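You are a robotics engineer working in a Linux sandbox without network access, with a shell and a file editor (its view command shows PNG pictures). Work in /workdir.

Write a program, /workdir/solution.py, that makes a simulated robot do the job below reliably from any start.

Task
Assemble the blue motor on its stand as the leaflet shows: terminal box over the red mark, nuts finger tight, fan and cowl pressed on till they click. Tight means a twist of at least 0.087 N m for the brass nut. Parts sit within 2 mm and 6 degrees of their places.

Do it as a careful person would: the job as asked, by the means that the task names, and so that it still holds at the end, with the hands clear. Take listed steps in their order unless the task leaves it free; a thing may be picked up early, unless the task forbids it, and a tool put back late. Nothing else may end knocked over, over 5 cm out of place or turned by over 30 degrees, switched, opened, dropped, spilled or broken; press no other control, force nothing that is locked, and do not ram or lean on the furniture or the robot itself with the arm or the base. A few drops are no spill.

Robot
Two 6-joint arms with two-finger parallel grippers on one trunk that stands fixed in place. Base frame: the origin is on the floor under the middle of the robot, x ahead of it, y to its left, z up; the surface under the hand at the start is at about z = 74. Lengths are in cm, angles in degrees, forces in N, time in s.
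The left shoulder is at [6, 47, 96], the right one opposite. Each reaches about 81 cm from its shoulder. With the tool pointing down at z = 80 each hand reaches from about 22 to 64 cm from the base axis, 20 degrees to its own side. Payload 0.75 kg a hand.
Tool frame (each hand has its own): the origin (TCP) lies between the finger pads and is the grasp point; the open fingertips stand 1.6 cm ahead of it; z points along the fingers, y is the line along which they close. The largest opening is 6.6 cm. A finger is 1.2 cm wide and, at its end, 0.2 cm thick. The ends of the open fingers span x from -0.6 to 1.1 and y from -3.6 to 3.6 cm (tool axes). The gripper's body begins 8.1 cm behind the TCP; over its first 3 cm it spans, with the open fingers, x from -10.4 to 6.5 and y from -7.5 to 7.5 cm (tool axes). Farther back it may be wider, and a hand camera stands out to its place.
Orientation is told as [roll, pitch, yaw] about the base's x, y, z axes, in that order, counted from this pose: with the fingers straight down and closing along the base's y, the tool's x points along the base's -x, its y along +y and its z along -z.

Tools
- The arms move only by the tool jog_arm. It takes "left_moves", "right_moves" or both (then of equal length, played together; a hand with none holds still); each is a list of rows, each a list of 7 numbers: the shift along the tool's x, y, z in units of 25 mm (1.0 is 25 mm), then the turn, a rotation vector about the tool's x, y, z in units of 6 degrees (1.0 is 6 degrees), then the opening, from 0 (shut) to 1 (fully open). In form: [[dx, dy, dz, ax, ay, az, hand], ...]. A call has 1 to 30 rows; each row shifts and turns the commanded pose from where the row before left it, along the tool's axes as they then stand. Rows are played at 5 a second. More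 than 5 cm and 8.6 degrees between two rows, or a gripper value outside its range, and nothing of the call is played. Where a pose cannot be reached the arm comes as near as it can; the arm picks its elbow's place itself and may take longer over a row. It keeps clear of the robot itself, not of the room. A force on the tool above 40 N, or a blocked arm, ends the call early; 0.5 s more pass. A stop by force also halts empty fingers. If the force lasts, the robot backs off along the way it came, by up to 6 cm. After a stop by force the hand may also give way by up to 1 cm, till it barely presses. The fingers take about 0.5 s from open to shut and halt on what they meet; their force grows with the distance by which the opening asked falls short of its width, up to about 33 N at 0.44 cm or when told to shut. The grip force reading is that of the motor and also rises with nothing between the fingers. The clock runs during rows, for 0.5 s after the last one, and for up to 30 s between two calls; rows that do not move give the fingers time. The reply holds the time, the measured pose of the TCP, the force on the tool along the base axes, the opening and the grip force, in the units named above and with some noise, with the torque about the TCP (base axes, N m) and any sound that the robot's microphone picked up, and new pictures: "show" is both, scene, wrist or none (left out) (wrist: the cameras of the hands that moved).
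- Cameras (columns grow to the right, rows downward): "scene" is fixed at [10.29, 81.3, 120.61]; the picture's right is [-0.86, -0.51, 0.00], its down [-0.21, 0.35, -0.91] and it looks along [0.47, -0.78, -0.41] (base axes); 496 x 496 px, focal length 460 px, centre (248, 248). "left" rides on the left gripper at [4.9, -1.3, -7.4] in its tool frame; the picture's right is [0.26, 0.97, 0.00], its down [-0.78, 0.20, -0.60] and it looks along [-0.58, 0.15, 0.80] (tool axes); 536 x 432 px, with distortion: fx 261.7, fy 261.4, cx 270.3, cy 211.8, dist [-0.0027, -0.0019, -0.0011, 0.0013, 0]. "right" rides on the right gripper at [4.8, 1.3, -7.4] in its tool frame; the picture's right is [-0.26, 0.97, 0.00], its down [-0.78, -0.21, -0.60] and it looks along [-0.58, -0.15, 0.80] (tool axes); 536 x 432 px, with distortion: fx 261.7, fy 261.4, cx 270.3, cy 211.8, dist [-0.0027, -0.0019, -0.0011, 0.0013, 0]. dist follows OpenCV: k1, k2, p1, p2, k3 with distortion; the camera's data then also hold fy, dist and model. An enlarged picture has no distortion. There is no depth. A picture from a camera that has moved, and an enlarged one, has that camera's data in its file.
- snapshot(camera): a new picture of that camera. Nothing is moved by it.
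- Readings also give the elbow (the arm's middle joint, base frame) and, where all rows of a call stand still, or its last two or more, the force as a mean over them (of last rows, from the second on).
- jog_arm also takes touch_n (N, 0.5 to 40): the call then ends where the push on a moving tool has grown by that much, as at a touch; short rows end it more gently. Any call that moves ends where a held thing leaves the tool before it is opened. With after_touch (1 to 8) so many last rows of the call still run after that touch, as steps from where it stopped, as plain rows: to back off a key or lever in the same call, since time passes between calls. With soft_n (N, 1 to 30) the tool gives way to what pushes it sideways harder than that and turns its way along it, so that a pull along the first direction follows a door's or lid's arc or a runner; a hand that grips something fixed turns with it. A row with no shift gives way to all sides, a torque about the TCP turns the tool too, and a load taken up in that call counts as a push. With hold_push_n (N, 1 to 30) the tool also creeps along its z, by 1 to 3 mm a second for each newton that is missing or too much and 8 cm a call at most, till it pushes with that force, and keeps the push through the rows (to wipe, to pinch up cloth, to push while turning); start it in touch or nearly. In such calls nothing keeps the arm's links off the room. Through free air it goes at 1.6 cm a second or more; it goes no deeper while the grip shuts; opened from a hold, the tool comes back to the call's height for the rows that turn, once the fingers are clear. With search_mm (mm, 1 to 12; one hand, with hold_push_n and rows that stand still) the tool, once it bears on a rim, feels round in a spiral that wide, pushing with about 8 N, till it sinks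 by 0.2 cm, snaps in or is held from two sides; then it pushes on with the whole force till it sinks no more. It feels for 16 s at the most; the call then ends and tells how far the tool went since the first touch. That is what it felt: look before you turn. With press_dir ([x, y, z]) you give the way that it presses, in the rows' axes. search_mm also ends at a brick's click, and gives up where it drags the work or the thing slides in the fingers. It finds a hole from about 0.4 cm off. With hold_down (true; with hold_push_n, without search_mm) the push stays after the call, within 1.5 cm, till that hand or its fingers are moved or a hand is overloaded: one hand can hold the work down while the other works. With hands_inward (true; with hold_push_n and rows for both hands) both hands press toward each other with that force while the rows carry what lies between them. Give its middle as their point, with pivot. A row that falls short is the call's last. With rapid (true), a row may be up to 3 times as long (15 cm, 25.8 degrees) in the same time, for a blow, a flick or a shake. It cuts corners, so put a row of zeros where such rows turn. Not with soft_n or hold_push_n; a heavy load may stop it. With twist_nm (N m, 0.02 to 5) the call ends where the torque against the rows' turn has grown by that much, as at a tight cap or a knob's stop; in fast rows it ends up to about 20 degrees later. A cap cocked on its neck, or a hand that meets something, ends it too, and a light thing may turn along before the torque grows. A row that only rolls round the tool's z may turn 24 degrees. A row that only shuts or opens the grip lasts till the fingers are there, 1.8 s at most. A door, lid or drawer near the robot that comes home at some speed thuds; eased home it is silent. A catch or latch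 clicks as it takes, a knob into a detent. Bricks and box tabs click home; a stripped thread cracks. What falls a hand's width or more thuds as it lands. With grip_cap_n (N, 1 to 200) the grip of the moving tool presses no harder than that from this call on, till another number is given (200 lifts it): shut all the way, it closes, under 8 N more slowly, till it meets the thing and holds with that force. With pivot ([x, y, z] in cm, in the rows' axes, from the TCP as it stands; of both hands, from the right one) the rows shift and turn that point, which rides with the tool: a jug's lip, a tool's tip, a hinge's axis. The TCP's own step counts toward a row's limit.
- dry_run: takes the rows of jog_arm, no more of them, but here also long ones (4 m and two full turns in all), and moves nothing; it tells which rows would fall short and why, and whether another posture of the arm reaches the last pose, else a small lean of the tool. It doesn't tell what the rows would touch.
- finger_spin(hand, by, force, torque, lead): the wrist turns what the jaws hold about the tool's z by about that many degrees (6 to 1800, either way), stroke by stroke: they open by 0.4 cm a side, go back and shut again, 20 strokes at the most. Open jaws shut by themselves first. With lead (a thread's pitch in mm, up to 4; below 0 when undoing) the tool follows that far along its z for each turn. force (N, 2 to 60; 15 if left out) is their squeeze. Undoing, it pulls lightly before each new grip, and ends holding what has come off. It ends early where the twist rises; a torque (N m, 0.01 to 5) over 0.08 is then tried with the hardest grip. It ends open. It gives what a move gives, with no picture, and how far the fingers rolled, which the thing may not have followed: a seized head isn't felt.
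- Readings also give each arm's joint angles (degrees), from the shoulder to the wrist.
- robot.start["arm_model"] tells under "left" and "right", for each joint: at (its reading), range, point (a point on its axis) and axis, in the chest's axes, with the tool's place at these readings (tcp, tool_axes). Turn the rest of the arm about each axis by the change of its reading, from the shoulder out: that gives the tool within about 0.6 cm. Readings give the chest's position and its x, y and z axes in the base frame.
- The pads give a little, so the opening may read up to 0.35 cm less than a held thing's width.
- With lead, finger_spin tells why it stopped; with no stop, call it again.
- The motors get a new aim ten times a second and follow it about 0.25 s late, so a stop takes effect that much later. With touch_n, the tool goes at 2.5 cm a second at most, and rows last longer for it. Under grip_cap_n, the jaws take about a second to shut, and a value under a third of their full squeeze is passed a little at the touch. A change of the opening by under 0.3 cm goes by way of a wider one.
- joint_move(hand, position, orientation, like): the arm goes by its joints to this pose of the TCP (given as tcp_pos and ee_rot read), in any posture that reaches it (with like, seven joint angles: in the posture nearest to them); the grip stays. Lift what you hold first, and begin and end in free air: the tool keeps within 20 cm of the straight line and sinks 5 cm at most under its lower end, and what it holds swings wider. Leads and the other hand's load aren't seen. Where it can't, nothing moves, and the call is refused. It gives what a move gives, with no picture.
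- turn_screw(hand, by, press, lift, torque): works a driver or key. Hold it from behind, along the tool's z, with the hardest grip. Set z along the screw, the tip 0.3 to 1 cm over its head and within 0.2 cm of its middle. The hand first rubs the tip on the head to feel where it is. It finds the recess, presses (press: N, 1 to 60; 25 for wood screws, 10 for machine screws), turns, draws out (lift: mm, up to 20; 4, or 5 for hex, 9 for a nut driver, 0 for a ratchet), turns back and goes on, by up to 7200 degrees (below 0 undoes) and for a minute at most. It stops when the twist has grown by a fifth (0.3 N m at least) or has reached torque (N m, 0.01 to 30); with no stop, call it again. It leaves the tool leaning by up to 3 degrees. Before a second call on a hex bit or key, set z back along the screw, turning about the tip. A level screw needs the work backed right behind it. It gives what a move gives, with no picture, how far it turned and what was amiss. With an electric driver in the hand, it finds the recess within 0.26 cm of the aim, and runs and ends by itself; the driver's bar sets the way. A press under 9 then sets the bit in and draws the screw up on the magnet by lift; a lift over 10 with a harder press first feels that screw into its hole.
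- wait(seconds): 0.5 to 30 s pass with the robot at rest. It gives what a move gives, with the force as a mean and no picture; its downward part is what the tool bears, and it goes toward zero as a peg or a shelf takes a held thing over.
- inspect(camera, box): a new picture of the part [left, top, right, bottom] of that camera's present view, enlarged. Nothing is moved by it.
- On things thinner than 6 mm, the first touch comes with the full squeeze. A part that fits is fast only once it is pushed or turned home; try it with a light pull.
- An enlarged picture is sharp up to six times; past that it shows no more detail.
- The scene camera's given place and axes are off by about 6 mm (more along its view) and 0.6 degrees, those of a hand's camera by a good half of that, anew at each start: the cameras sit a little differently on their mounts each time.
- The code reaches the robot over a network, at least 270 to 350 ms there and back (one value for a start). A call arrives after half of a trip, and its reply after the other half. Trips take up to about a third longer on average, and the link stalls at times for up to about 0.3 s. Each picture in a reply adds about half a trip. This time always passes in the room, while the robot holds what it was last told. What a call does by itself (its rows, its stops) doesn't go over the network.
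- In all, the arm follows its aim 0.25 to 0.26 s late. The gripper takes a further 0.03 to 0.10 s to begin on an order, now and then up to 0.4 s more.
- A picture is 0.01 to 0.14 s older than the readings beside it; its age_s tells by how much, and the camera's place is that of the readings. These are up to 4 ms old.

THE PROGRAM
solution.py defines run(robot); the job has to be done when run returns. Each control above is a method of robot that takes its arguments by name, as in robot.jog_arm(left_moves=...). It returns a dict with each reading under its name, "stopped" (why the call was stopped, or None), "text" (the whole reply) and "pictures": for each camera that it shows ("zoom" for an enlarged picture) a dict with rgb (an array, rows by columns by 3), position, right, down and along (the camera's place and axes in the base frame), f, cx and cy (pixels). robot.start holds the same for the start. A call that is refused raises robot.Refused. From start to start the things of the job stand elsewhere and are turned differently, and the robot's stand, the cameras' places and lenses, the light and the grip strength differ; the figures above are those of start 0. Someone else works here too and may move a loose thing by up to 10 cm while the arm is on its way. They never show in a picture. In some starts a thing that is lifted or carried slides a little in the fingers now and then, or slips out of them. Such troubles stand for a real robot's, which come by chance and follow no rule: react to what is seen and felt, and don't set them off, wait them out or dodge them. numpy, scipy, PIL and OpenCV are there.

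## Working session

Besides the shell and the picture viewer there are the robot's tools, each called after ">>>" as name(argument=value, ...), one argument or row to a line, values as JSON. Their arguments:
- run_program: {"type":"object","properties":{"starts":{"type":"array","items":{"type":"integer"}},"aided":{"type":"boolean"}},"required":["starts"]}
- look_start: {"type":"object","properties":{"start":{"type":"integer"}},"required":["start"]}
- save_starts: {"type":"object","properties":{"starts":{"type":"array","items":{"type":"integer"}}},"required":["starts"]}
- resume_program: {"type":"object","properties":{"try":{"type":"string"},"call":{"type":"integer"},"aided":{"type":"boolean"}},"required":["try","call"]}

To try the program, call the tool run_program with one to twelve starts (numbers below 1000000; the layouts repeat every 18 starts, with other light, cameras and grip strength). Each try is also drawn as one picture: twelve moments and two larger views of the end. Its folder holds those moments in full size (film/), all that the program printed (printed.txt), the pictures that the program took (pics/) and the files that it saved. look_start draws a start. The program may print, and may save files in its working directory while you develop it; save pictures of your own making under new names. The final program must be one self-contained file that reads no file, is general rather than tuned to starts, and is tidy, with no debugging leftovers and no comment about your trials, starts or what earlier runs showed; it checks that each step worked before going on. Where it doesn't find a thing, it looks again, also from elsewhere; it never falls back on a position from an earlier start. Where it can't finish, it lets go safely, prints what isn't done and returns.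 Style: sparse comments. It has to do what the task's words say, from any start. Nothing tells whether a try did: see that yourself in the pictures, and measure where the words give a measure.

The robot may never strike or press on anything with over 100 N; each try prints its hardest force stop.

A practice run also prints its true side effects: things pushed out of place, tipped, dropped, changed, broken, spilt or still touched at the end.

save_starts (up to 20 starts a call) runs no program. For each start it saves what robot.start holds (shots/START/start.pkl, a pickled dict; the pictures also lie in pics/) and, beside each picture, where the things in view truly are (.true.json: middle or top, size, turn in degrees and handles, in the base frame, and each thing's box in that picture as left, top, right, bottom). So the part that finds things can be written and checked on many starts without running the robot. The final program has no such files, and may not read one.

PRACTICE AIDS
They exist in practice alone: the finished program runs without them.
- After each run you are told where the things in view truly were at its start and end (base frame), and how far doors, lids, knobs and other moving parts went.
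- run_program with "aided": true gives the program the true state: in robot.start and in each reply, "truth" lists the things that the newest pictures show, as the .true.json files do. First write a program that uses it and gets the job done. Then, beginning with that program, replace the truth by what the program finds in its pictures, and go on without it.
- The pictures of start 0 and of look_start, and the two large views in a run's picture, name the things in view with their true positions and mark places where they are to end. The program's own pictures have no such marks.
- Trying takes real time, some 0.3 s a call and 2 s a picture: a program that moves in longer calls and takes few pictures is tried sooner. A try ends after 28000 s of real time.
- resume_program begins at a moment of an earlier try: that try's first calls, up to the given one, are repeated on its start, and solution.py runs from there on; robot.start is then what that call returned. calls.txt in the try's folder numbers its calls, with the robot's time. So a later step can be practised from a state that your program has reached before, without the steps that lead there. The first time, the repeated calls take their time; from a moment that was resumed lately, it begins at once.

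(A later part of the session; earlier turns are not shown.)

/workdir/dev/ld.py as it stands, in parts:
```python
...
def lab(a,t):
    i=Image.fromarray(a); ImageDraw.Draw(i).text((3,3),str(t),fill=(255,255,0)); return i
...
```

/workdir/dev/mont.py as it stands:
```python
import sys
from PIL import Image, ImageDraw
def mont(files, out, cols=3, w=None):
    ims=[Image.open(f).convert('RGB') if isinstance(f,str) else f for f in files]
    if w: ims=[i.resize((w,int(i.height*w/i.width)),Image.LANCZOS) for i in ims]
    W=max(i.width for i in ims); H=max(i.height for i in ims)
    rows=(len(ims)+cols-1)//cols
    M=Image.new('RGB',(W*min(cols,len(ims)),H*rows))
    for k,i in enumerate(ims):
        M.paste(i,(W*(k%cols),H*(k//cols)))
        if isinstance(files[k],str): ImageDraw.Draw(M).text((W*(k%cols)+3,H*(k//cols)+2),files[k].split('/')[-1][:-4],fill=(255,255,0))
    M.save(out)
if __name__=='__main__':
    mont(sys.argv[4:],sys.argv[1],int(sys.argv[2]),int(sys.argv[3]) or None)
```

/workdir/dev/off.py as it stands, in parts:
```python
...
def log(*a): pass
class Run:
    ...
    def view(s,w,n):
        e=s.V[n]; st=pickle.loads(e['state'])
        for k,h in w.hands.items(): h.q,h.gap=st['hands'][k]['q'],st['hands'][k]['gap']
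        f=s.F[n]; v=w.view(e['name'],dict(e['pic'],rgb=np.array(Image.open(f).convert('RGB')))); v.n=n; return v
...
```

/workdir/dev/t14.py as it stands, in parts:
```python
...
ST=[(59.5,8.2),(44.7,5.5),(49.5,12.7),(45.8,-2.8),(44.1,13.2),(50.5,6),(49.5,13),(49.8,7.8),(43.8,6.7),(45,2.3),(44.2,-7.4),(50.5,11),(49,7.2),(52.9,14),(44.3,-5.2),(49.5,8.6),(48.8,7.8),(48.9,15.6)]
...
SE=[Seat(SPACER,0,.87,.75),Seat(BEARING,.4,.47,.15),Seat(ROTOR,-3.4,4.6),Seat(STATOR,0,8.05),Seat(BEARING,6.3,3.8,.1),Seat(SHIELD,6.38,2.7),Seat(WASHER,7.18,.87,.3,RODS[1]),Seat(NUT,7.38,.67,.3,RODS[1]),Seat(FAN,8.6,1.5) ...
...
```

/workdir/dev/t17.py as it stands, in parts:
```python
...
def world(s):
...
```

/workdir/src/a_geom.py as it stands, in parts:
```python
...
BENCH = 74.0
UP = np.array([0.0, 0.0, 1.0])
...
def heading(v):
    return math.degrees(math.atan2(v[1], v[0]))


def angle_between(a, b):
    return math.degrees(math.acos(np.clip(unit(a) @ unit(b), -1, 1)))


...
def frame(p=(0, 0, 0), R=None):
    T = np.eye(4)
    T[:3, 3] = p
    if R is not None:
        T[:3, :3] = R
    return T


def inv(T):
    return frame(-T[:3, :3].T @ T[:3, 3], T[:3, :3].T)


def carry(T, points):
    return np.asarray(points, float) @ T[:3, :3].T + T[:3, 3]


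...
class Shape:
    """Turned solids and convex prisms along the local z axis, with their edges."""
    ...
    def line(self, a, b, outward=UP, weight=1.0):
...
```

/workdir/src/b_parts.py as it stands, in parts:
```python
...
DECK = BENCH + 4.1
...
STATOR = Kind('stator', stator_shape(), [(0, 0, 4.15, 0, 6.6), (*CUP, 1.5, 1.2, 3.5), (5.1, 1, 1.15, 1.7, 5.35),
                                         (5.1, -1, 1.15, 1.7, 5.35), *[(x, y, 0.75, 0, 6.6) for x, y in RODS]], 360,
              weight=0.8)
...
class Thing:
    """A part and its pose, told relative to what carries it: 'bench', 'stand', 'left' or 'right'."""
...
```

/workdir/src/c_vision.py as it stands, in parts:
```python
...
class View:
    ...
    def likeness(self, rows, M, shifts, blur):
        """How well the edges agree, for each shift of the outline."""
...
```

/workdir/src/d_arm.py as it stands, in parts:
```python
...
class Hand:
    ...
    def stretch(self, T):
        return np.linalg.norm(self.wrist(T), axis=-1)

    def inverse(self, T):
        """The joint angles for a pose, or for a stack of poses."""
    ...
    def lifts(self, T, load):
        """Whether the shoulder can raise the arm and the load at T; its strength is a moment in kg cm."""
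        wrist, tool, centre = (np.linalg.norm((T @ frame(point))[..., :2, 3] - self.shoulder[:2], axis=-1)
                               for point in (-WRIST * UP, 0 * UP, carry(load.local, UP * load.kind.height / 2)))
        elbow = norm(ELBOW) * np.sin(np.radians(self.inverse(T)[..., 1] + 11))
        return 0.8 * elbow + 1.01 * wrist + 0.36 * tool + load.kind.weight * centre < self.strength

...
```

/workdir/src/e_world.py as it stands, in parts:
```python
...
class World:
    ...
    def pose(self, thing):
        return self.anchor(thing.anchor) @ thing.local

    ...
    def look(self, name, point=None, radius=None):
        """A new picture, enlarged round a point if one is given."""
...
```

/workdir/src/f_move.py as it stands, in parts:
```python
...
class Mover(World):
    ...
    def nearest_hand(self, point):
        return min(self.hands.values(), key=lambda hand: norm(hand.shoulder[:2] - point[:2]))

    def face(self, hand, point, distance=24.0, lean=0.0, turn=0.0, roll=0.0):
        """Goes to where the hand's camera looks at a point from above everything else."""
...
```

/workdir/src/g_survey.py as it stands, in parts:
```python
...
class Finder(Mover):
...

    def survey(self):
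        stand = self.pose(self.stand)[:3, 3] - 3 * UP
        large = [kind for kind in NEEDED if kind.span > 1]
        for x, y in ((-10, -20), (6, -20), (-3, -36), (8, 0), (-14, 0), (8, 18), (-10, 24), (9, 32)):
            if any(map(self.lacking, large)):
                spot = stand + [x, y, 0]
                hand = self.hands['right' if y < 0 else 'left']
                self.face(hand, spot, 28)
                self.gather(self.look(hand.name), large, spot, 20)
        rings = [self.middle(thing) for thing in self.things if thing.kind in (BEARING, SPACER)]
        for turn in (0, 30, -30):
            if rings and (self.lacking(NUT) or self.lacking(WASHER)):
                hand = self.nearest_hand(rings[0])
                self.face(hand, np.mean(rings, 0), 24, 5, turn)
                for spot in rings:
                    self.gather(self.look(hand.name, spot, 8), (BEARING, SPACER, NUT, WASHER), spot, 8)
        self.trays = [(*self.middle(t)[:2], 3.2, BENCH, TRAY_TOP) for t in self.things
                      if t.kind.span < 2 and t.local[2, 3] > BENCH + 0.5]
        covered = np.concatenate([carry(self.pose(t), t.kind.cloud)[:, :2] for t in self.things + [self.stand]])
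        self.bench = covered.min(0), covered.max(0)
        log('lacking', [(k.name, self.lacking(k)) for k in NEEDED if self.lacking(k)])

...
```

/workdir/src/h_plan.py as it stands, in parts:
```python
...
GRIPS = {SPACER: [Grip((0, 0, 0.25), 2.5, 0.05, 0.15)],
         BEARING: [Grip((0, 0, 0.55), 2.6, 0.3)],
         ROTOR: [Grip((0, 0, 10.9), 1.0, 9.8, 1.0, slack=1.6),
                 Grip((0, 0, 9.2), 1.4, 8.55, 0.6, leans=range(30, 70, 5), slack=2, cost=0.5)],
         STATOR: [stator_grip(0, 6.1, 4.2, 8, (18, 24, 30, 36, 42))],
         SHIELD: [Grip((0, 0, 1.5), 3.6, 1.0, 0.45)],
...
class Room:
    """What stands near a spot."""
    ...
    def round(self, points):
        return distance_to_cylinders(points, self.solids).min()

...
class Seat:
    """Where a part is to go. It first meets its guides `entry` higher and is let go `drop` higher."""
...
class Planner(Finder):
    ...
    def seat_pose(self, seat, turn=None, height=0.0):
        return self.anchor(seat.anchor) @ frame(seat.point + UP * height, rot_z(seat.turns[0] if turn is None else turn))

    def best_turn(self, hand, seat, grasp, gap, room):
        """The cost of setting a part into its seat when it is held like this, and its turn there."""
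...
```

```bash
cd /workdir && cat build.py dev/hooks.py dev/steps.py dev/t17.py dev/t14.py dev/ov.py dev/off.py
```

```text
"""build.py [final] | [exp.py] [run call]"""
import sys,glob,pickle,zlib,base64,re
src=''.join(open(f).read() for f in sorted(glob.glob('/workdir/src/*.py')))
a=sys.argv[1:]
if a==['final']:
    src=''.join(l for l in src.splitlines(True) if not re.match(r'\s*(log|checkpoint|keep)\(',l))
else:
    src+=open('/workdir/dev/hooks.py').read()
    if a and a[0].endswith('.py'): src+='\n'+open(a.pop(0)).read()
    elif a: src+='\ndef experiment(robot, w): w.finish()\n'
    if a:
        d=glob.glob('/workdir/runs/%03d_*%s'%(int(a[0].split('s')[0]),'start'+a[0].split('s')[1] if 's' in a[0] else ''))[0]
        src+='\n_STATE = %r\n'%base64.b64encode(zlib.compress(pickle.load(open(d+'/log.pkl','rb'))['ck'][int(a[1])])).decode()
        src+='_D["n"] = %d\n'%int(a[-1])
compile(src,'solution.py','exec'); open('/workdir/solution.py','w').write(src); print(len(src.splitlines()),'lines')


# ================================================================ DEV HOOKS
import pickle as _pk, time as _time, traceback as _tb, base64 as _b64, zlib as _zl
np.set_printoptions(precision=2, suppress=True, linewidth=200)
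_D = dict(n=0, views=[], ov=[], ck={}, t0=_time.time(), clock=0, truth=None, moves=[])
def log(*a):
    with open('log.txt', 'a') as f:
        f.write('%d ' % _D['n'] + ' '.join(('%.2f' % x if isinstance(x, float) else str(x)) for x in a) + '\n')
class _Robot:
    def __init__(s, r): s._r = r; s.start = r.start; s.Refused = r.Refused
    def __getattr__(s, name):
        def call(**k):
            _D['n'] += 1
            try: rep = getattr(s._r, name)(**k)
            except s.Refused as e:
                log('REFUSED', name, e); raise
            _D['clock'] = rep.get('clock', _D['clock']); _D['truth'] = rep.get('truth') or _D['truth']
            if 'left_tcp_pos' in rep:
                extra = [l for l in rep['text'].split('\n') if not l.startswith(('clock', 'left_', 'right_', 'chest', 'left joints allow', 'right joints allow', 'truth'))]
                if extra: log('  !', name, ' / '.join(extra)[:400])
            return rep
        return call
def overlay(w, view, things, scale=1):
    im = cv2.resize(view.rgb, None, fx=scale, fy=scale, interpolation=cv2.INTER_CUBIC)
    into = inv(w.camera(view)); placed = [(t, into @ w.anchor(t.anchor, None, view.joints) @ t.local) for t in things]
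    for k, (t, M) in enumerate(placed):
        rows, _ = view.edges_of(t.shape, M, [(o.shape, N) for o, N in placed if o is not t and o.kind])
        for a, b in np.rint((view.pixels(carry(M, rows[:, :3])) + .5) * scale - .5).astype(int):
            im[b:b + 2, a:a + 2] = (0, 255, 0) if k == 0 else (255, 0, 255)
    return im
def _thing(t): return dict(t.__dict__, kind=t.kind and t.kind.name, shape=None)
def _state(w):
    return dict(x=w.x.copy(), cov=w.cov.copy(), stand_guess=w.stand_guess, things=[_thing(t) for t in w.things],
                hands={n: {k: (w.things.index(v) if isinstance(v, Thing) else v) for k, v in h.__dict__.items() if k not in ('robot', 'errors', 'heard')} for n, h in w.hands.items()},
                rest={k: v for k, v in w.__dict__.items() if k not in ('robot', 'x', 'cov', 'hands', 'stand_guess', 'stand', 'things')})
def mkthing(d):
    K = {k.name: k for k in globals().values() if isinstance(k, Kind)}
    t = Thing(K[d['kind']], d['anchor'], d['local']); t.__dict__.update({k: v for k, v in d.items() if k not in ('kind', 'shape')}); return t
def restore(cls, robot, s):
    w = cls.__new__(cls); w.robot = robot; w.x = s['x'].copy(); w.cov = s['cov'].copy(); w.stand_guess = s['stand_guess']
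    w.stand = Thing(STAND, 'stand', np.eye(4)); w.things = [mkthing(d) for d in s['things']]; w.__dict__.update(s['rest']); w.hands = {}
    for n, d in s['hands'].items():
        h = w.hands[n] = Hand.__new__(Hand); h.__dict__.update(d); h.robot = robot; h.errors = w.x[SLOT[n]]; h.heard = ''
        if h.load is not None: h.load = w.things[h.load]
    return w
def checkpoint(w, tag):
    if w.robot is None: return
    w.robot.wait(seconds=0.5)
    _D['ck'][_D['n']] = _pk.dumps(_state(w)); log('=== CK', tag, 'real', round(_time.time() - _D['t0']), 'cpu', round(_time.process_time()), 'clock', _D['clock'])
def _wrap(cls, name):
    def deco(f):
        old = getattr(cls, name); setattr(cls, name, lambda *a, **k: f(old, *a, **k))
    return deco
def install():
    @_wrap(World, 'view')
    def _(old, w, name, picture):
        v = old(w, name, picture); v.n = _D['n']
        _D['views'].append(dict(n=v.n, name=name, pic={k: x for k, x in picture.items() if k != 'rgb'}, state=_pk.dumps(_state(w)), truth=_D['truth']))
        return v
    @_wrap(World, 'fit')
    def _(old, w, view, things, *a, **k):
        acc = old(w, view, things, *a, **k)
        if _D.get('quiet'): return acc
        def accept():
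            before = [w.pose(t) for t in things]; acc()
            txt = ' '.join('%s %.2f/%.2f' % (t.kind.name[:6] if t.kind else 'f', t.match, t.seen) for t in things if t.seen > 0.03 or t is things[0])
            log('  fit', view.name, txt, 'd', gap_to(before[0], w.pose(things[0])))
            keep(w, view, things, txt)
        return accept
    @_wrap(World, 'detect')
    def _(old, w, view, kind, *a, **k):
        _D['quiet'] = True; t0 = _time.time()
        try: found = old(w, view, kind, *a, **k)
        finally: _D['quiet'] = False
        if found:
            log('  detect', kind.name, [(t.local[:3, 3].round(1).tolist(), round(t.match, 2)) for t in found], '%.1fs' % (_time.time() - t0))
            keep(w, view, found, 'det ' + kind.name)
        return found
    @_wrap(Hand, 'send')
    def _(old, h, aims, *a, **k):
        why = old(h, aims, *a, **k)
        with open('moves.txt', 'a') as f:
            f.write('%d %s rows %d tcp %s lag %s q %s gap %.2f F %s M %s %s\n' % (_D['n'], h.name[0], len(aims), h.tool()[:3, 3], h.inverse(h.aim) - h.q, h.q.round(0), h.gap, h.force.round(0), h.torque, why or ''))
        return why
def keep(w, view, things, txt=''):
    im = overlay(w, view, things); cv2.putText(im, '%d %s' % (view.n, txt), (3, 16), 0, 0.55, (255, 255, 0), 2)
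    _D['ov'].append((view.n, txt, cv2.imencode('.jpg', im[..., ::-1], [1, 88])[1].tobytes()))
_run = globals().get('run')
def run(robot):
    install(); r = _Robot(robot)
    try:
        if 'experiment' in globals():
            w = None
            if _STATE:
                w = restore(Fitter, r, _pk.loads(_zl.decompress(_b64.b64decode(_STATE))))
                for h in w.hands.values(): h.take(robot.start)
            experiment(r, w)
        else: _run(r)
    except Exception:
        log(_tb.format_exc()); print(_tb.format_exc()[-900:])
    finally:
        log('END real', round(_time.time() - _D['t0']), 'cpu', round(_time.process_time()), 'clock', _D['clock'])
        _pk.dump({k: _D[k] for k in ('views', 'ov', 'ck')}, open('log.pkl', 'wb'))
_STATE = None
def tr(name):
    return [(t['centre'], t['tilt'], t['yaw'], t['foot_top_z']) for t in _D['truth'] or [] if name in t['name']]
def step(w, goal, thing=None):
  thing = thing or next(t for t in w.things if t.kind is goal.kind and t.anchor == 'bench')
  while thing.anchor != 'stand':
    cost, h, grip, grasp, seat = w.plan(thing, goal); log('plan', cost, h.name, angle_between(grasp[:3, 2], -UP), GRIPS[thing.kind].index(grip), seat.point, grasp[2, 1])
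    ok = w.take_up(h, thing, grip, grasp); log('take', ok, gap_to(inv(grasp), thing.local), h.force, tr(seat.kind.name)); checkpoint(w, 'taken'); assert ok
    put(w, h, seat, grip)
def put(w, h, seat, grip):
    thing = h.load
    turn = w.bring(h, seat, grip); checkpoint(w, 'hover')
    ok = w.thread(h, seat); w.see_load(h, w.middle(thing), thing.kind.span + 2); log('thread', ok, gap_to(w.seat_pose(seat, turn), w.pose(thing)), tr(seat.kind.name)); checkpoint(w, 'down')
    assert ok or w.height_over(seat, thing) < 1
    w.release(h, grip, seat.anchor, frame(seat.point, rot_z(turn))); thing.doubt = spread(0.2, 0.3, 2, 1)
    v = w.look(h.name, w.middle(thing), thing.kind.span + 2); w.fit(v, [thing] + [t for t in w.motor() if t is not thing])(); thing.doubt = None
    log('placed', gap_to(frame(seat.point, rot_z(turn)), thing.local), tr(seat.kind.name)); thing.local = frame(seat.point, rot_z(turn))
    checkpoint(w, 'placed')
exec(open('/workdir/dev/t14.py').read().split('for s in')[0])
def world(s):
    w=fresh(s); w.stand_guess=frame([*ST[s],DECK],rot_z(180))
    for n,c,yaw in truth_of(s):
        k=K[n]; T=frame([*c[:2],k.levels[0]],rot_z(yaw-90))
        if k is STATOR: T=T@frame([-.83,-1.46,0])
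        if k is ROTOR and s<2: T=frame(c,rot_z(90 if s==0 else -84)@rot_y(90))@frame([0,0,-6.75])
        w.things.append(Thing(k,'bench',T))
    w.trays=[(*w.middle(t)[:2],3.2,BENCH,TRAY_TOP) for t in w.things if t.kind.span<2]
    c=np.concatenate([carry(w.pose(t),t.kind.cloud)[:,:2] for t in w.things]); w.bench=c.min(0),c.max(0)
    return w
if __name__=='__main__':
  for s in map(int,sys.argv[1:]) if sys.argv[1:] else range(18):
    w=world(s); t0=time.time()
    for seat in SE[:3]:
        t=next(t for t in w.things if t.kind is seat.kind and t.anchor=='bench'); t.anchor,t.local='stand',frame(seat.point)
    t=next(t for t in w.things if t.kind is STATOR)
    try: legs,way=w.sliding_plan(t,Seat(STATOR,0,8.05,.9))
    except Trouble: print(s,'XXXX','%.0fs'%(time.time()-t0)); continue
    f=lambda T:'(%d,%d,%d)'%(*T[:2,3],heading(T[:,0]))
    print(s,f(t.local),*['%s%d/g%d>%s'%(p.hand.name[0].upper(),angle_between(p.grasp[:3,2],-UP),SLIDING_GRIPS.index(p.grip),f(P[-1])) for p,P in legs],[x.kind.name for x in way],'%.0fs'%(time.time()-t0),flush=True)
exec(open('/workdir/dev/off.py').read())
ST=[(59.5,8.2),(44.7,5.5),(49.5,12.7),(45.8,-2.8),(44.1,13.2),(50.5,6),(49.5,13),(49.8,7.8),(43.8,6.7),(45,2.3),(44.2,-7.4),(50.5,11),(49,7.2),(52.9,14),(44.3,-5.2),(49.5,8.6),(48.8,7.8),(48.9,15.6)]
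K={'rotor':ROTOR,'spacer ring':SPACER,'ball bearing':BEARING,'stator':STATOR,'end shield':SHIELD,'run capacitor':CAPACITOR,'tie rod washer':WASHER,'cooling fan':FAN,'fan cowl':COWL,'brass nut':NUT}
SE=[Seat(SPACER,0,.87,.75),Seat(BEARING,.4,.47,.15),Seat(ROTOR,-3.4,4.6),Seat(STATOR,0,8.05),Seat(BEARING,6.3,3.8,.1),Seat(SHIELD,6.38,2.7),Seat(WASHER,7.18,.87,.3,RODS[1]),Seat(NUT,7.38,.67,.3,RODS[1]),Seat(FAN,8.6,1.5),Seat(COWL,7.2,3),Seat(CAPACITOR,1.4,2.1,0,CUP)]
for s in map(int,sys.argv[1:]) if sys.argv[1:] else range(18):
    w=fresh(s); w.stand_guess=frame([*ST[s],DECK],rot_z(180))
    for n,c,yaw in truth_of(s):
        k=K[n]; T=frame([*c[:2],k.levels[0]],rot_z(yaw-90))
        if k is STATOR: T=T@frame([-.83,-1.46,0])
        if k is ROTOR and s<2: T=frame(c,rot_z(90 if s==0 else -84)@rot_y(90))@frame([0,0,-6.75])
        w.things.append(Thing(k,'bench',T))
    w.trays=[(*w.middle(t)[:2],3.2,BENCH,TRAY_TOP) for t in w.things if t.kind.span<2]
    c=np.concatenate([carry(w.pose(t),t.kind.cloud)[:,:2] for t in w.things]); w.bench=c.min(0),c.max(0)
    out=[]; t0=time.time()
    for seat in SE:
        t=next(t for t in w.things if t.kind is seat.kind and t.anchor=='bench'); o=seat.kind.name[:3]+':'
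        for leg in range(3):
            try: p=w.plan(t,seat)
            except Trouble: o+='XXXX'; break
            o+='%s%d'%(p.hand.name[0].upper(),angle_between(p.grasp[:3,2],-UP)+.5)+("'"*GRIPS[t.kind].index(p.grip))
            if p.seat is seat: break
            t.local=w.seat_pose(p.seat); o+='(%d,%d)'%tuple(p.seat.point[:2])
        t.anchor,t.local='stand',frame(seat.point); out.append(o)
    print(s,*out,'%.0fs'%(time.time()-t0),flush=True)
"""ov.py run from to [cols] [w] [filter] -> /tmp/a.png ; or ov.py run n1,n2,.."""
import sys,glob,pickle,io
from PIL import Image
sys.path.insert(0,'/workdir/dev'); from ld import *
a=sys.argv[1:]; d=glob.glob('/workdir/runs/%03d_*%s'%(int(a[0].split('s')[0]),'start'+a[0].split('s')[1] if 's' in a[0] else ''))[0]; L=pickle.load(open(d+'/log.pkl','rb')); O=L['ov']; F=picfiles(d,L)
if '-' in a[1]: lo,hi=map(int,a[1].split('-')); ns=range(lo,hi+1)
else: ns=list(map(int,a[1].split(',')))
sel={}
for n,t,b in O:
    if n in ns and (len(a)<5 or a[4] in t): sel[n,t if t.startswith('det') else '']=Image.open(io.BytesIO(b))
if len(a)<5:
  for n in ns:
    if not any(k[0]==n for k in sel):
        if n in F: sel[n,'']=lab(np.array(Image.open(F[n]).convert('RGB')),n)
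print(len(sel)); mont([sel[k] for k in sorted(sel)][:30],'/tmp/a.png',int(a[2]) if len(a)>2 else 4,int(a[3]) if len(a)>3 else 340)
"""offline replay helpers"""
import glob,pickle,time,os,sys
for _f in sorted(glob.glob('/workdir/src/*.py'))+['/workdir/dev/hooks.py']: exec(compile(open(_f).read(),_f,'exec'))
sys.path.insert(0,'/workdir/dev')
from ld import lab,mont,Image,picfiles
def log(*a): pass
class Run:
    def __init__(s,name):
        s.d=glob.glob('/workdir/runs/'+name)[0]; s.L=pickle.load(open(s.d+'/log.pkl','rb')); s.V={v['n']:v for v in s.L['views']}; s.F=picfiles(s.d,s.L)
    def world(s,n): return restore(Fitter,None,pickle.loads(s.V[n]['state'] if n in s.V else s.L['ck'][n]))
    def view(s,w,n):
        e=s.V[n]; st=pickle.loads(e['state'])
        for k,h in w.hands.items(): h.q,h.gap=st['hands'][k]['q'],st['hands'][k]['gap']
        f=s.F[n]; v=w.view(e['name'],dict(e['pic'],rgb=np.array(Image.open(f).convert('RGB')))); v.n=n; return v
def truth_of(s):
    import re
    blk=open('/workdir/truth_all.txt').read().split('--- ')[1:][s%18]; out=[]
    for l in blk.strip().split('\n')[1:]:
        a=[eval(t) for t in re.findall(r'\[[^\]]*\]',l)]; out.append((l.split('[')[0].strip(),np.array(a[0]),float(l.split(']')[2].split()[0])))
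    return out
class Fake: pass
def fresh(s):
    r=Fake(); r.start=pickle.load(open(f'/workdir/shots/{s}/start.pkl','rb')); return Fitter(r)
```

```bash
cd /workdir && cat > dev/t18.py <<'EOF'
__name__='x'
exec(open('/workdir/dev/t17.py').read())
for s in (0,13,17,2):
    w=world(s)
    for seat in SE[:3]:
        t=next(t for t in w.things if t.kind is seat.kind and t.anchor=='bench'); t.anchor,t.local='stand',frame(seat.point)
    t=next(t for t in w.things if t.kind is STATOR)
    print(s,'stand',ST[s],'stator',t.local[:3,3],heading(t.local[:,0]),w.bench)
    print([(x.kind.name[:4],tuple(x.local[:2,3].round().astype(int).tolist())) for x in w.things if x.anchor=='bench' and x.kind.span>1])
    seat=Seat(STATOR,0,8.05,.9); there=Room(w,w.pose(w.stand)[:3,3],t)
    for h in w.hands.values():
        g=GRIPS[STATOR][0]
        for grasp in g.grasps:
            T=w.seat_pose(seat,0,1.2)@grasp; top=w.seat_pose(seat,0,10.35)@grasp
            print(' ',h.name,round(angle_between(grasp[:3,2],-UP)),'cost %.1f'%w.best_turn(h,seat,grasp,g.width+.2,there)[0],'stretch %.1f %.1f'%(h.stretch(T),h.stretch(top)),h.inverse(T).round(),h.inverse(top).round(),h.lifts(top,Thing(STATOR,h.name,inv(grasp))))
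EOF
python dev/t18.py 2>&1 | grep -v "cost inf stretch [67]"
```

```text
0 stand (59.5, 8.2) stator [63.93 -6.44 74.  ] 6.000000000000001 (array([ 44.21, -26.51]), array([77.69, 43.79]))
[('bear', (51, 28)), ('stat', (64, -6)), ('end ', (61, -21)), ('capa', (48, 17)), ('fan', (74, 40)), ('cowl', (48, -18))]
  left 20 cost inf stretch 57.6 59.5 [ 35.  53.  47.  11.  63. -60.] [ 35.  52.  33.  10.  79. -57.] False
  left 25 cost 5.2 stretch 56.5 58.3 [ 33.  51.  54.  19.  57. -66.] [ 33.  47.  43.  17.  71. -61.] False
  left 31 cost 5.5 stretch 55.4 57.2 [ 32.  49.  59.  27.  52. -73.] [ 32.  44.  50.  24.  65. -67.] False
  left 37 cost 6.0 stretch 54.5 56.1 [ 30.  48.  63.  37.  49. -82.] [ 30.  42.  56.  31.  60. -73.] False
  left 43 cost 6.4 stretch 53.7 55.1 [ 28.  48.  66.  47.  48. -92.] [ 28.  41.  60.  40.  57. -81.] False
  right 31 cost inf stretch 80.4 81.6 [ 54.  73.  13. -25. 113. 141.] [ 54.  67.  13. -26. 118. 138.] False
  right 37 cost inf stretch 81.9 83.0 [ 55.  74.  13. -29. 117. 140.] [ 55.  68.  13. -31. 122. 136.] False
  right 43 cost inf stretch 83.4 84.3 [ 55.  75.  13. -33. 121. 139.] [ 55.  69.  13. -35. 126. 135.] False
13 stand (52.9, 14) stator [58.   -5.13 74.  ] 164.00000000000003 (array([ 34.91, -27.1 ]), array([70.97, 49.3 ]))
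[('bear', (39, 26)), ('stat', (58, -5)), ('end ', (41, -5)), ('capa', (42, 17)), ('fan', (65, 46)), ('cowl', (44, -23))]
  left 20 cost 4.5 stretch 49.0 51.2 [ 34.  34.  83.  14.  47. -66.] [ 34.  28.  76.  12.  60. -62.] False
  left 20 cost 6.0 stretch 56.4 58.4 [ 44.  50.  54. -18.  84. 139.] [ 44.  47.  42. -18.  98. 134.] False
  left 25 cost 5.0 stretch 47.8 50.0 [ 32.  33.  87.  24.  43. -75.] [ 32.  26.  80.  20.  56. -68.] False
  left 25 cost inf stretch 57.8 59.6 [ 46.  54.  46. -22.  92. 139.] [ 46.  53.  32. -23. 107. 133.] False
  left 31 cost 5.6 stretch 46.8 48.9 [ 30.  32.  90.  35.  41. -86.] [ 30.  25.  84.  28.  53. -76.] False
  left 31 cost inf stretch 59.1 60.8 [ 47.  60.  36. -26. 100. 138.] [ 47.  63.  13. -29. 118. 128.] False
  left 37 cost 6.3 stretch 46.0 47.8 [ 28.  32.  93.  47.  40. -97.] [ 28.  24.  87.  37.  50. -84.] False
  left 43 cost 6.8 stretch 45.2 46.8 [  26.   33.   95.   58.   41. -109.] [ 26.  24.  90.  47.  49. -94.] False
  right 25 cost inf stretch 80.1 81.4 [ 60.  73.  13. -20. 110. 147.] [ 60.  66.  13. -21. 117. 145.] False
  right 31 cost inf stretch 81.7 82.9 [ 60.  73.  13. -23. 115. 147.] [ 60.  67.  13. -24. 121. 144.] False
  right 37 cost inf stretch 83.3 84.4 [ 61.  74.  13. -26. 119. 146.] [ 61.  68.  13. -28. 125. 143.] False
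  right 43 cost inf stretch 84.9 85.7 [ 61.  75.  13. -30. 124. 145.] [ 61.  69.  13. -32. 129. 141.] False
17 stand (48.9, 15.6) stator [57.4  -4.25 74.  ] 146.00000000000003 (array([ 26.96, -20.4 ]), array([66.78, 46.83]))
[('bear', (39, 31)), ('stat', (57, -4)), ('end ', (35, 10)), ('capa', (28, 28)), ('fan', (63, 42)), ('cowl', (40, -16))]
  left 20 cost 4.5 stretch 44.8 47.3 [ 35.  27.  96.  15.  41. -66.] [ 35.  20.  89.  12.  56. -62.] True
  left 20 cost 5.7 stretch 52.5 54.6 [ 46.  41.  71. -19.  77. 143.] [ 46.  35.  63. -18.  90. 139.] False
  left 25 cost 5.1 stretch 43.7 46.0 [ 33.  26.  99.  26.  38. -77.] [ 33.  18.  92.  20.  51. -69.] True
  left 25 cost 5.9 stretch 53.9 55.8 [ 47.  44.  66. -22.  84. 144.] [ 47.  39.  57. -22.  97. 139.] False
  left 31 cost 5.7 stretch 42.6 44.9 [ 31.  26. 102.  39.  36. -90.] [ 31.  17.  96.  30.  48. -78.] True
  left 31 cost 6.4 stretch 55.3 57.0 [ 49.  49.  60. -25.  91. 145.] [ 49.  44.  51. -26. 103. 139.] False
  left 37 cost 6.5 stretch 41.7 43.7 [  28.   26.  104.   52.   36. -103.] [ 28.  17.  99.  40.  47. -87.] True
  left 37 cost 7.1 stretch 56.7 58.2 [ 50.  53.  53. -28.  98. 144.] [ 50.  49.  44. -30. 110. 138.] False
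  left 43 cost 7.0 stretch 40.9 42.7 [  26.   27.  106.   64.   38. -116.] [ 26.  17. 102.  50.  46. -98.] True
  left 43 cost inf stretch 58.0 59.3 [ 51.  58.  45. -32. 106. 143.] [ 51.  54.  35. -34. 117. 135.] False
  right 31 cost inf stretch 81.3 82.5 [ 63.  73.  13. -22. 116. 150.] [ 63.  67.  13. -23. 122. 147.] False
  right 37 cost inf stretch 82.9 84.0 [ 64.  74.  13. -25. 121. 149.] [ 64.  68.  13. -27. 126. 146.] False
  right 43 cost inf stretch 84.5 85.3 [ 64.  75.  13. -28. 125. 148.] [ 64.  69.  13. -30. 131. 144.] False
2 stand (49.5, 12.7) stator [54.28 -5.71 74.  ] 116.00000000000004 (array([ 30.08, -27.1 ]), array([63.17, 46.88]))
[('bear', (38, 33)), ('stat', (54, -6)), ('end ', (35, 6)), ('capa', (33, -9)), ('fan', (54, 42)), ('cowl', (56, -23))]
  left 20 cost 4.4 stretch 47.0 49.3 [ 38.  31.  90.  14.  43. -62.] [ 38.  24.  82.  11.  57. -58.] False
  left 20 cost 5.7 stretch 55.0 57.0 [ 48.  46.  61. -18.  82. 143.] [ 48.  42.  51. -18.  95. 139.] False
  left 25 cost 4.9 stretch 45.8 48.0 [ 36.  29.  93.  24.  39. -72.] [ 36.  22.  86.  19.  53. -65.] False
  left 25 cost 6.3 stretch 56.4 58.3 [ 49.  50.  54. -21.  90. 143.] [ 49.  47.  43. -22. 103. 138.] False
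  left 31 cost 5.6 stretch 44.6 46.8 [ 34.  29.  96.  36.  37. -84.] [ 34.  21.  90.  28.  49. -73.] False
  left 31 cost inf stretch 57.9 59.5 [ 50.  56.  46. -25.  98. 143.] [ 50.  53.  33. -26. 112. 136.] False
  left 37 cost 6.4 stretch 43.7 45.6 [ 31.  29.  99.  49.  36. -98.] [ 31.  20.  94.  38.  46. -83.] True
  left 37 cost inf stretch 59.3 60.7 [ 51.  62.  35. -28. 106. 141.] [ 51.  64.  13. -33. 123. 130.] False
  left 43 cost 6.9 stretch 42.8 44.5 [  29.   29.  101.   62.   37. -111.] [ 29.  20.  97.  48.  45. -93.] True
  right 37 cost inf stretch 80.6 81.7 [ 63.  74.  13. -25. 120. 148.] [ 63.  68.  13. -27. 126. 144.] False
  right 43 cost inf stretch 82.1 83.0 [ 63.  75.  13. -29. 125. 147.] [ 63.  69.  13. -31. 130. 143.] False
  right 43 cost inf stretch 59.5 60.7 [ 51.  64.  33.  27.  47. -54.] [ 51.  66.  13.  22.  64. -45.] False
```

```bash
cd /workdir && cat dev/ld.py && python - <<'EOF'
import sys,pickle
sys.path.insert(0,'/workdir/dev')
from ld import *
ims=[]
for s in (0,13,17,4):
    st=pickle.load(open(f'shots/{s}/start.pkl','rb'))
    for c in ('scene','left','right'):
        ims.append(lab(st['pictures'][c]['rgb'].copy(),f'{s}{c}'))
mont(ims,'/tmp/a.png',3,420)
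EOF
```

```text
import pickle,sys,numpy as np
sys.path.insert(0,'/workdir/dev')
from mont import mont
from PIL import Image, ImageDraw
def pics(d): return [e for e in pickle.load(open(d+'/log.pkl','rb')) if e['kind']!='move']
def lab(a,t):
    i=Image.fromarray(a); ImageDraw.Draw(i).text((3,3),str(t),fill=(255,255,0)); return i
def picfiles(d,L):
    import glob,os
    F=sorted((f for f in glob.glob(d+'/pics/*.png') if not os.path.basename(f).startswith('000')),key=lambda f:int(os.path.basename(f).split('_')[0]))
    V=[v['n'] for v in L['views'] if v['n']>0]
    if len(F)!=len(V): print('pics',len(F),'views',len(V))
    return dict(zip(V,F))
```

View /tmp/a.png

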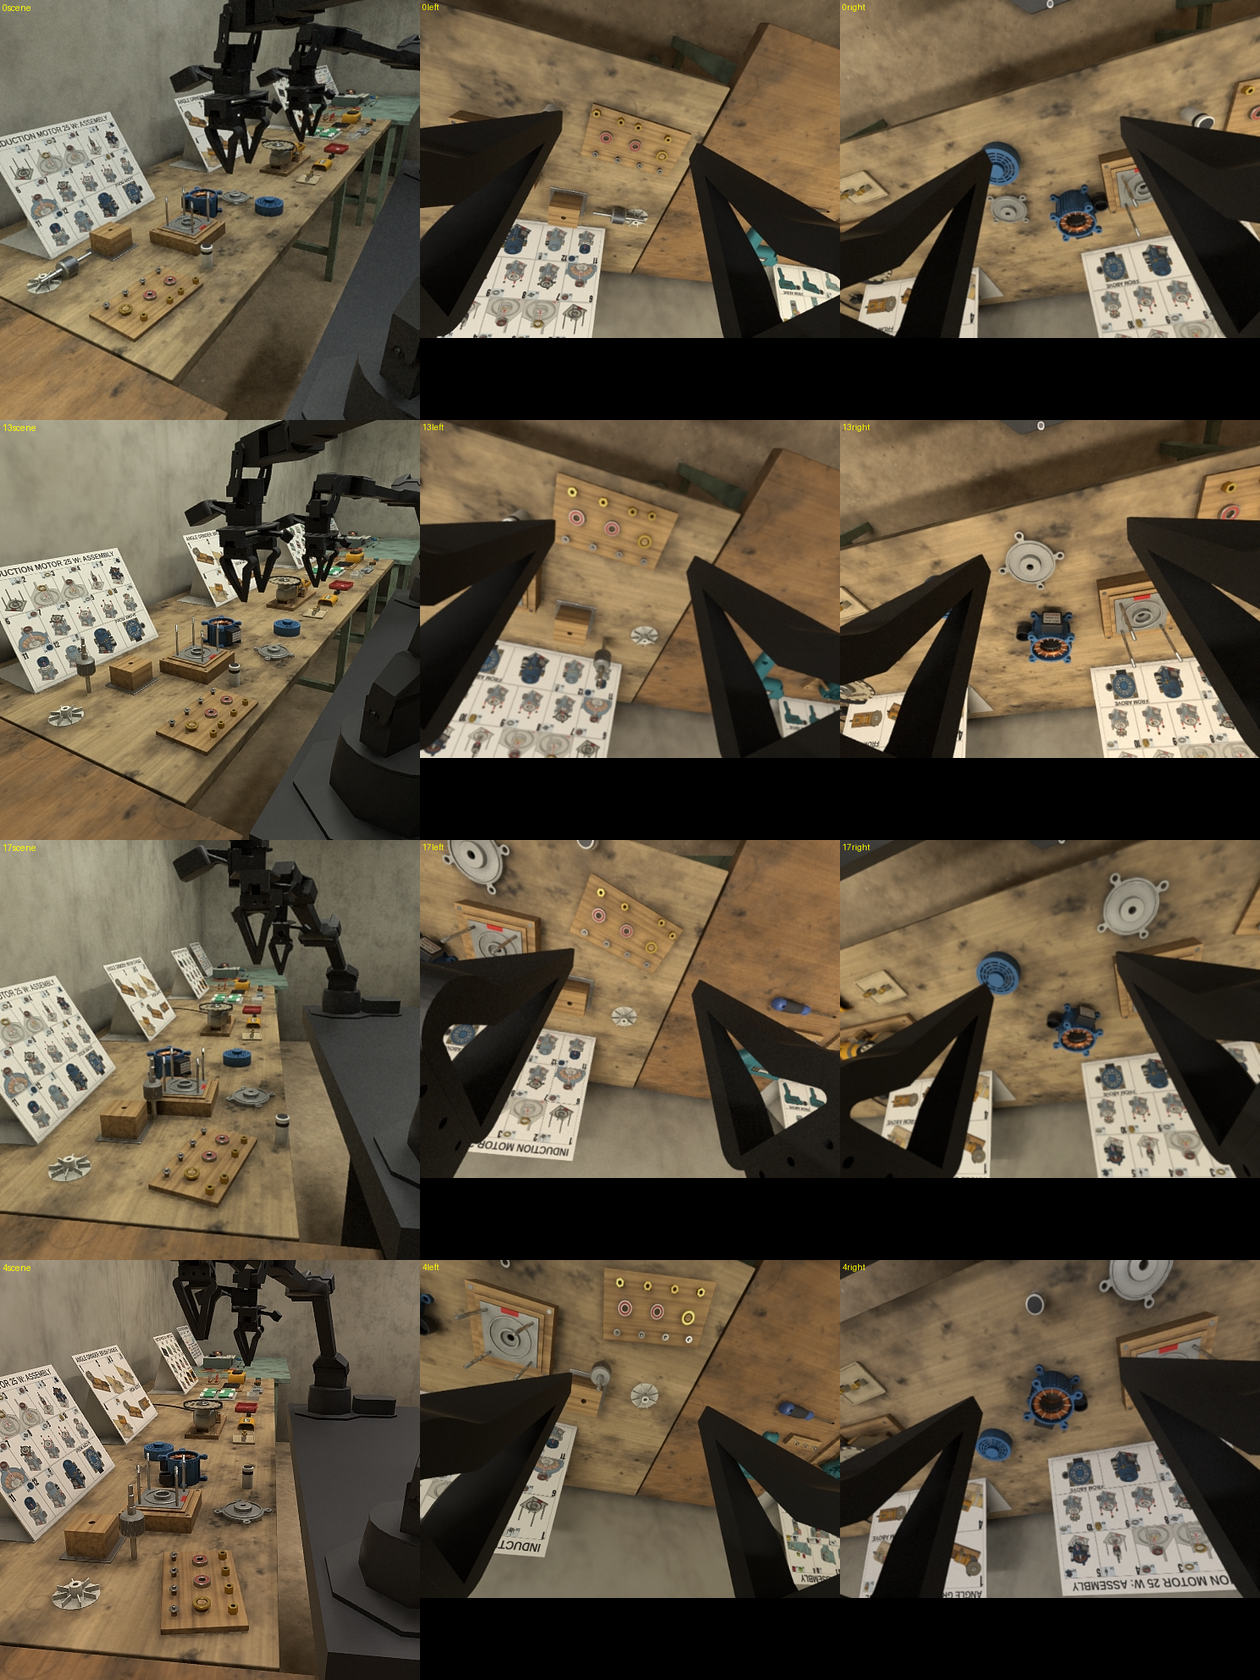

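```bash
cd /workdir && cat > dev/t19.py <<'EOF'
exec(open('/workdir/dev/off.py').read())
for name in ('007_start0','007_start10','008_start4'):
    R=Run(name)
    for n in sorted(R.V):
        if n<30 or R.V[n]['name']=='scene' or R.V[n]['pic']['f']>300: continue
        w=R.world(n); v=R.view(w,n)
        M=inv(v.pose)@w.pose(w.stand)
        ds=np.arange(12,36,0.1)
        rows=Shape(0.25).line((0,-12,BENCH-DECK),(0,18,BENCH-DECK)).creases
        sc=v.likeness(rows+np.r_[22,np.zeros(10)],M,np.outer(ds-22,M[:3,0]),1.5)
        o=np.argsort(-sc); top=[o[0]]
        for i in o:
            if all(abs(i-j)>8 for j in top): top.append(i)
            if len(top)==3: break
        print(name,n,R.V[n]['name'],w.pose(w.stand)[:2,3],[(round(ds[i],1),round(float(sc[i]),2)) for i in top])
EOF
python dev/t19.py 2>&1 | sed 's/np.float64//g'
```

```text
007_start0 38 right [59.45  8.22] [((23.1), 0.66), ((24.0), 0.18), ((29.7), 0.12)]
007_start0 41 right [59.45  8.22] [((23.0), 0.32), ((17.0), 0.08), ((19.2), 0.06)]
007_start0 44 right [59.45  8.22] [((12.0), 0.14), ((23.0), 0.04), ((17.1), 0.04)]
007_start0 47 right [59.45  8.22] [((33.5), 0.09), ((12.0), 0.01), ((15.3), 0.01)]
007_start0 51 left [59.45  8.22] [((23.1), 0.57), ((24.1), 0.27), ((25.2), 0.16)]
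007_start0 54 left [59.45  8.22] [((22.9), 0.26), ((14.2), 0.11), ((12.8), 0.11)]
007_start0 57 left [59.45  8.22] [((12.5), 0.04), ((13.4), 0.02), ((15.2), 0.0)]
007_start0 60 left [59.45  8.22] [((27.7), 0.19), ((29.8), 0.1), ((13.2), 0.02)]
007_start10 38 right [44.22 -7.38] [((22.9), 0.36), ((28.1), 0.26), ((32.0), 0.16)]
007_start10 41 right [44.22 -7.38] [((12.0), 0.0), ((13.4), 0.0), ((14.4), 0.0)]
007_start10 44 right [44.22 -7.38] [((12.0), 0.0), ((12.9), 0.0), ((13.8), 0.0)]
007_start10 47 right [44.22 -7.38] [((22.9), 0.43), ((27.9), 0.18), ((21.3), 0.06)]
007_start10 51 left [44.22 -7.38] [((27.8), 0.15), ((30.8), 0.05), ((25.1), 0.03)]
007_start10 54 left [44.22 -7.38] [((12.0), 0.0), ((12.9), 0.0), ((13.8), 0.0)]
007_start10 57 left [44.22 -7.38] [((12.0), 0.0), ((12.9), 0.0), ((13.8), 0.0)]
007_start10 60 left [44.22 -7.38] [((12.0), 0.0), ((12.9), 0.0), ((13.8), 0.0)]
008_start4 35 right [44.1  13.17] [((27.8), 0.38), ((22.6), 0.16), ((24.4), 0.07)]
008_start4 37 right [44.1  13.17] [((13.4), 0.01), ((12.0), 0.01), ((14.6), 0.0)]
008_start4 39 right [44.1  13.17] [((14.9), 0.04), ((17.5), 0.01), ((12.8), 0.01)]
008_start4 42 left [44.1  13.17] [((12.0), 0.0), ((12.9), 0.0), ((13.8), 0.0)]
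008_start4 44 left [44.1  13.17] [((29.4), 0.4), ((27.5), 0.33), ((22.9), 0.27)]
008_start4 46 left [44.1  13.17] [((12.0), 0.0), ((12.9), 0.0), ((13.8), 0.0)]
008_start4 48 left [44.1  13.17] [((22.9), 0.23), ((12.2), 0.05), ((21.4), 0.04)]
008_start4 227 left [44.09 13.18] [((12.2), 0.03), ((15.1), 0.0), ((17.5), 0.0)]
```

```bash
cd /workdir && python - <<'EOF'
import re
p='src/g_survey.py'; s=open(p).read()
s=s.replace('''    def survey(self):
''','''    def bench_edge(self):
        """How near to the robot the bench reaches: to the first long line that runs in front of the stand."""
        stand = self.pose(self.stand)
        spot = carry(stand, [15, 5, BENCH - DECK])
        hand = self.nearest_hand(spot)
        self.face(hand, spot, 28, -8, 25 * -hand.side)
        view, ahead = self.look(hand.name), np.arange(12, stand[0, 3] - 18.5, 0.1)
        M = inv(view.pose) @ stand @ frame([20, 0, BENCH - DECK])
        score = view.likeness(Shape(0.25).line((0, -10, 0), (0, 20, 0)).creases, M, np.outer(ahead - 20, M[:3, 0]), 1.5)
        log('edge', score.max(), ahead[np.argmax(score > max(0.2, 0.6 * score.max()))])
        return stand[0, 3] - ahead[np.argmax(score > max(0.2, 0.6 * score.max()))]

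    def survey(self):
''')
s=s.replace("self.bench = covered.min(0), covered.max(0)","self.bench = np.minimum(covered.min(0), [self.bench_edge() + 0.5, 0]), covered.max(0)")
open(p,'w').write(s)
for p in ('dev/t14.py','dev/t17.py'):
    s=open(p).read(); s=s.replace("w.bench=c.min(0),c.max(0)","w.bench=np.minimum(c.min(0),[ST[s][0]-22.3,0]),c.max(0)"); open(p,'w').write(s)
EOF
(python dev/t17.py 0 13 2 4 5 6 & python dev/t17.py 8 11 12 14 15 16 17; wait)
```

```text
0 (63,-6,6) R42/g6>(45,-6,-53) R3/g1>(43,1,-159) L30/g0>(43,1,-159) [] 3s
8 (54,-16,-8) R5/g6>(52,-20,111) R30/g0>(52,-20,111) [] 4s
13 (58,-5,164) R19/g0>(38,6,-166) L19/g0>(38,6,-166) ['end shield'] 3s
11 (58,0,85) R42/g4>(34,6,175) L19/g0>(34,6,175) ['end shield'] 3s
2 (54,-5,116) R25/g0>(34,4,-168) L19/g0>(34,4,-168) ['end shield'] 3s
12 (59,-22,-163) R3/g1>(59,-22,-178) R36/g0>(59,-22,-178) [] 4s
4 (44,-7,-34) R3/g1>(32,-19,-34) R42/g0>(32,-19,-34) [] 5s
14 (55,-25,83) R3/g1>(51,-25,128) R19/g0>(51,-25,128) [] 3s
15 (58,-19,-169) R3/g1>(58,-19,176) R42/g0>(58,-19,176) [] 3s
5 (57,-8,116) R30/g0>(35,5,-168) L19/g0>(35,5,-168) [] 4s
16 (57,-12,102) R2/g2>(55,-12,117) R36/g0>(55,-12,117) [] 2s
6 (56,-18,52) R2/g2>(34,5,-158) L19/g0>(34,5,-158) ['end shield'] 4s
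17 (57,-4,146) R25/g0>(33,3,-169) L19/g0>(33,3,-169) ['end shield'] 3s
```

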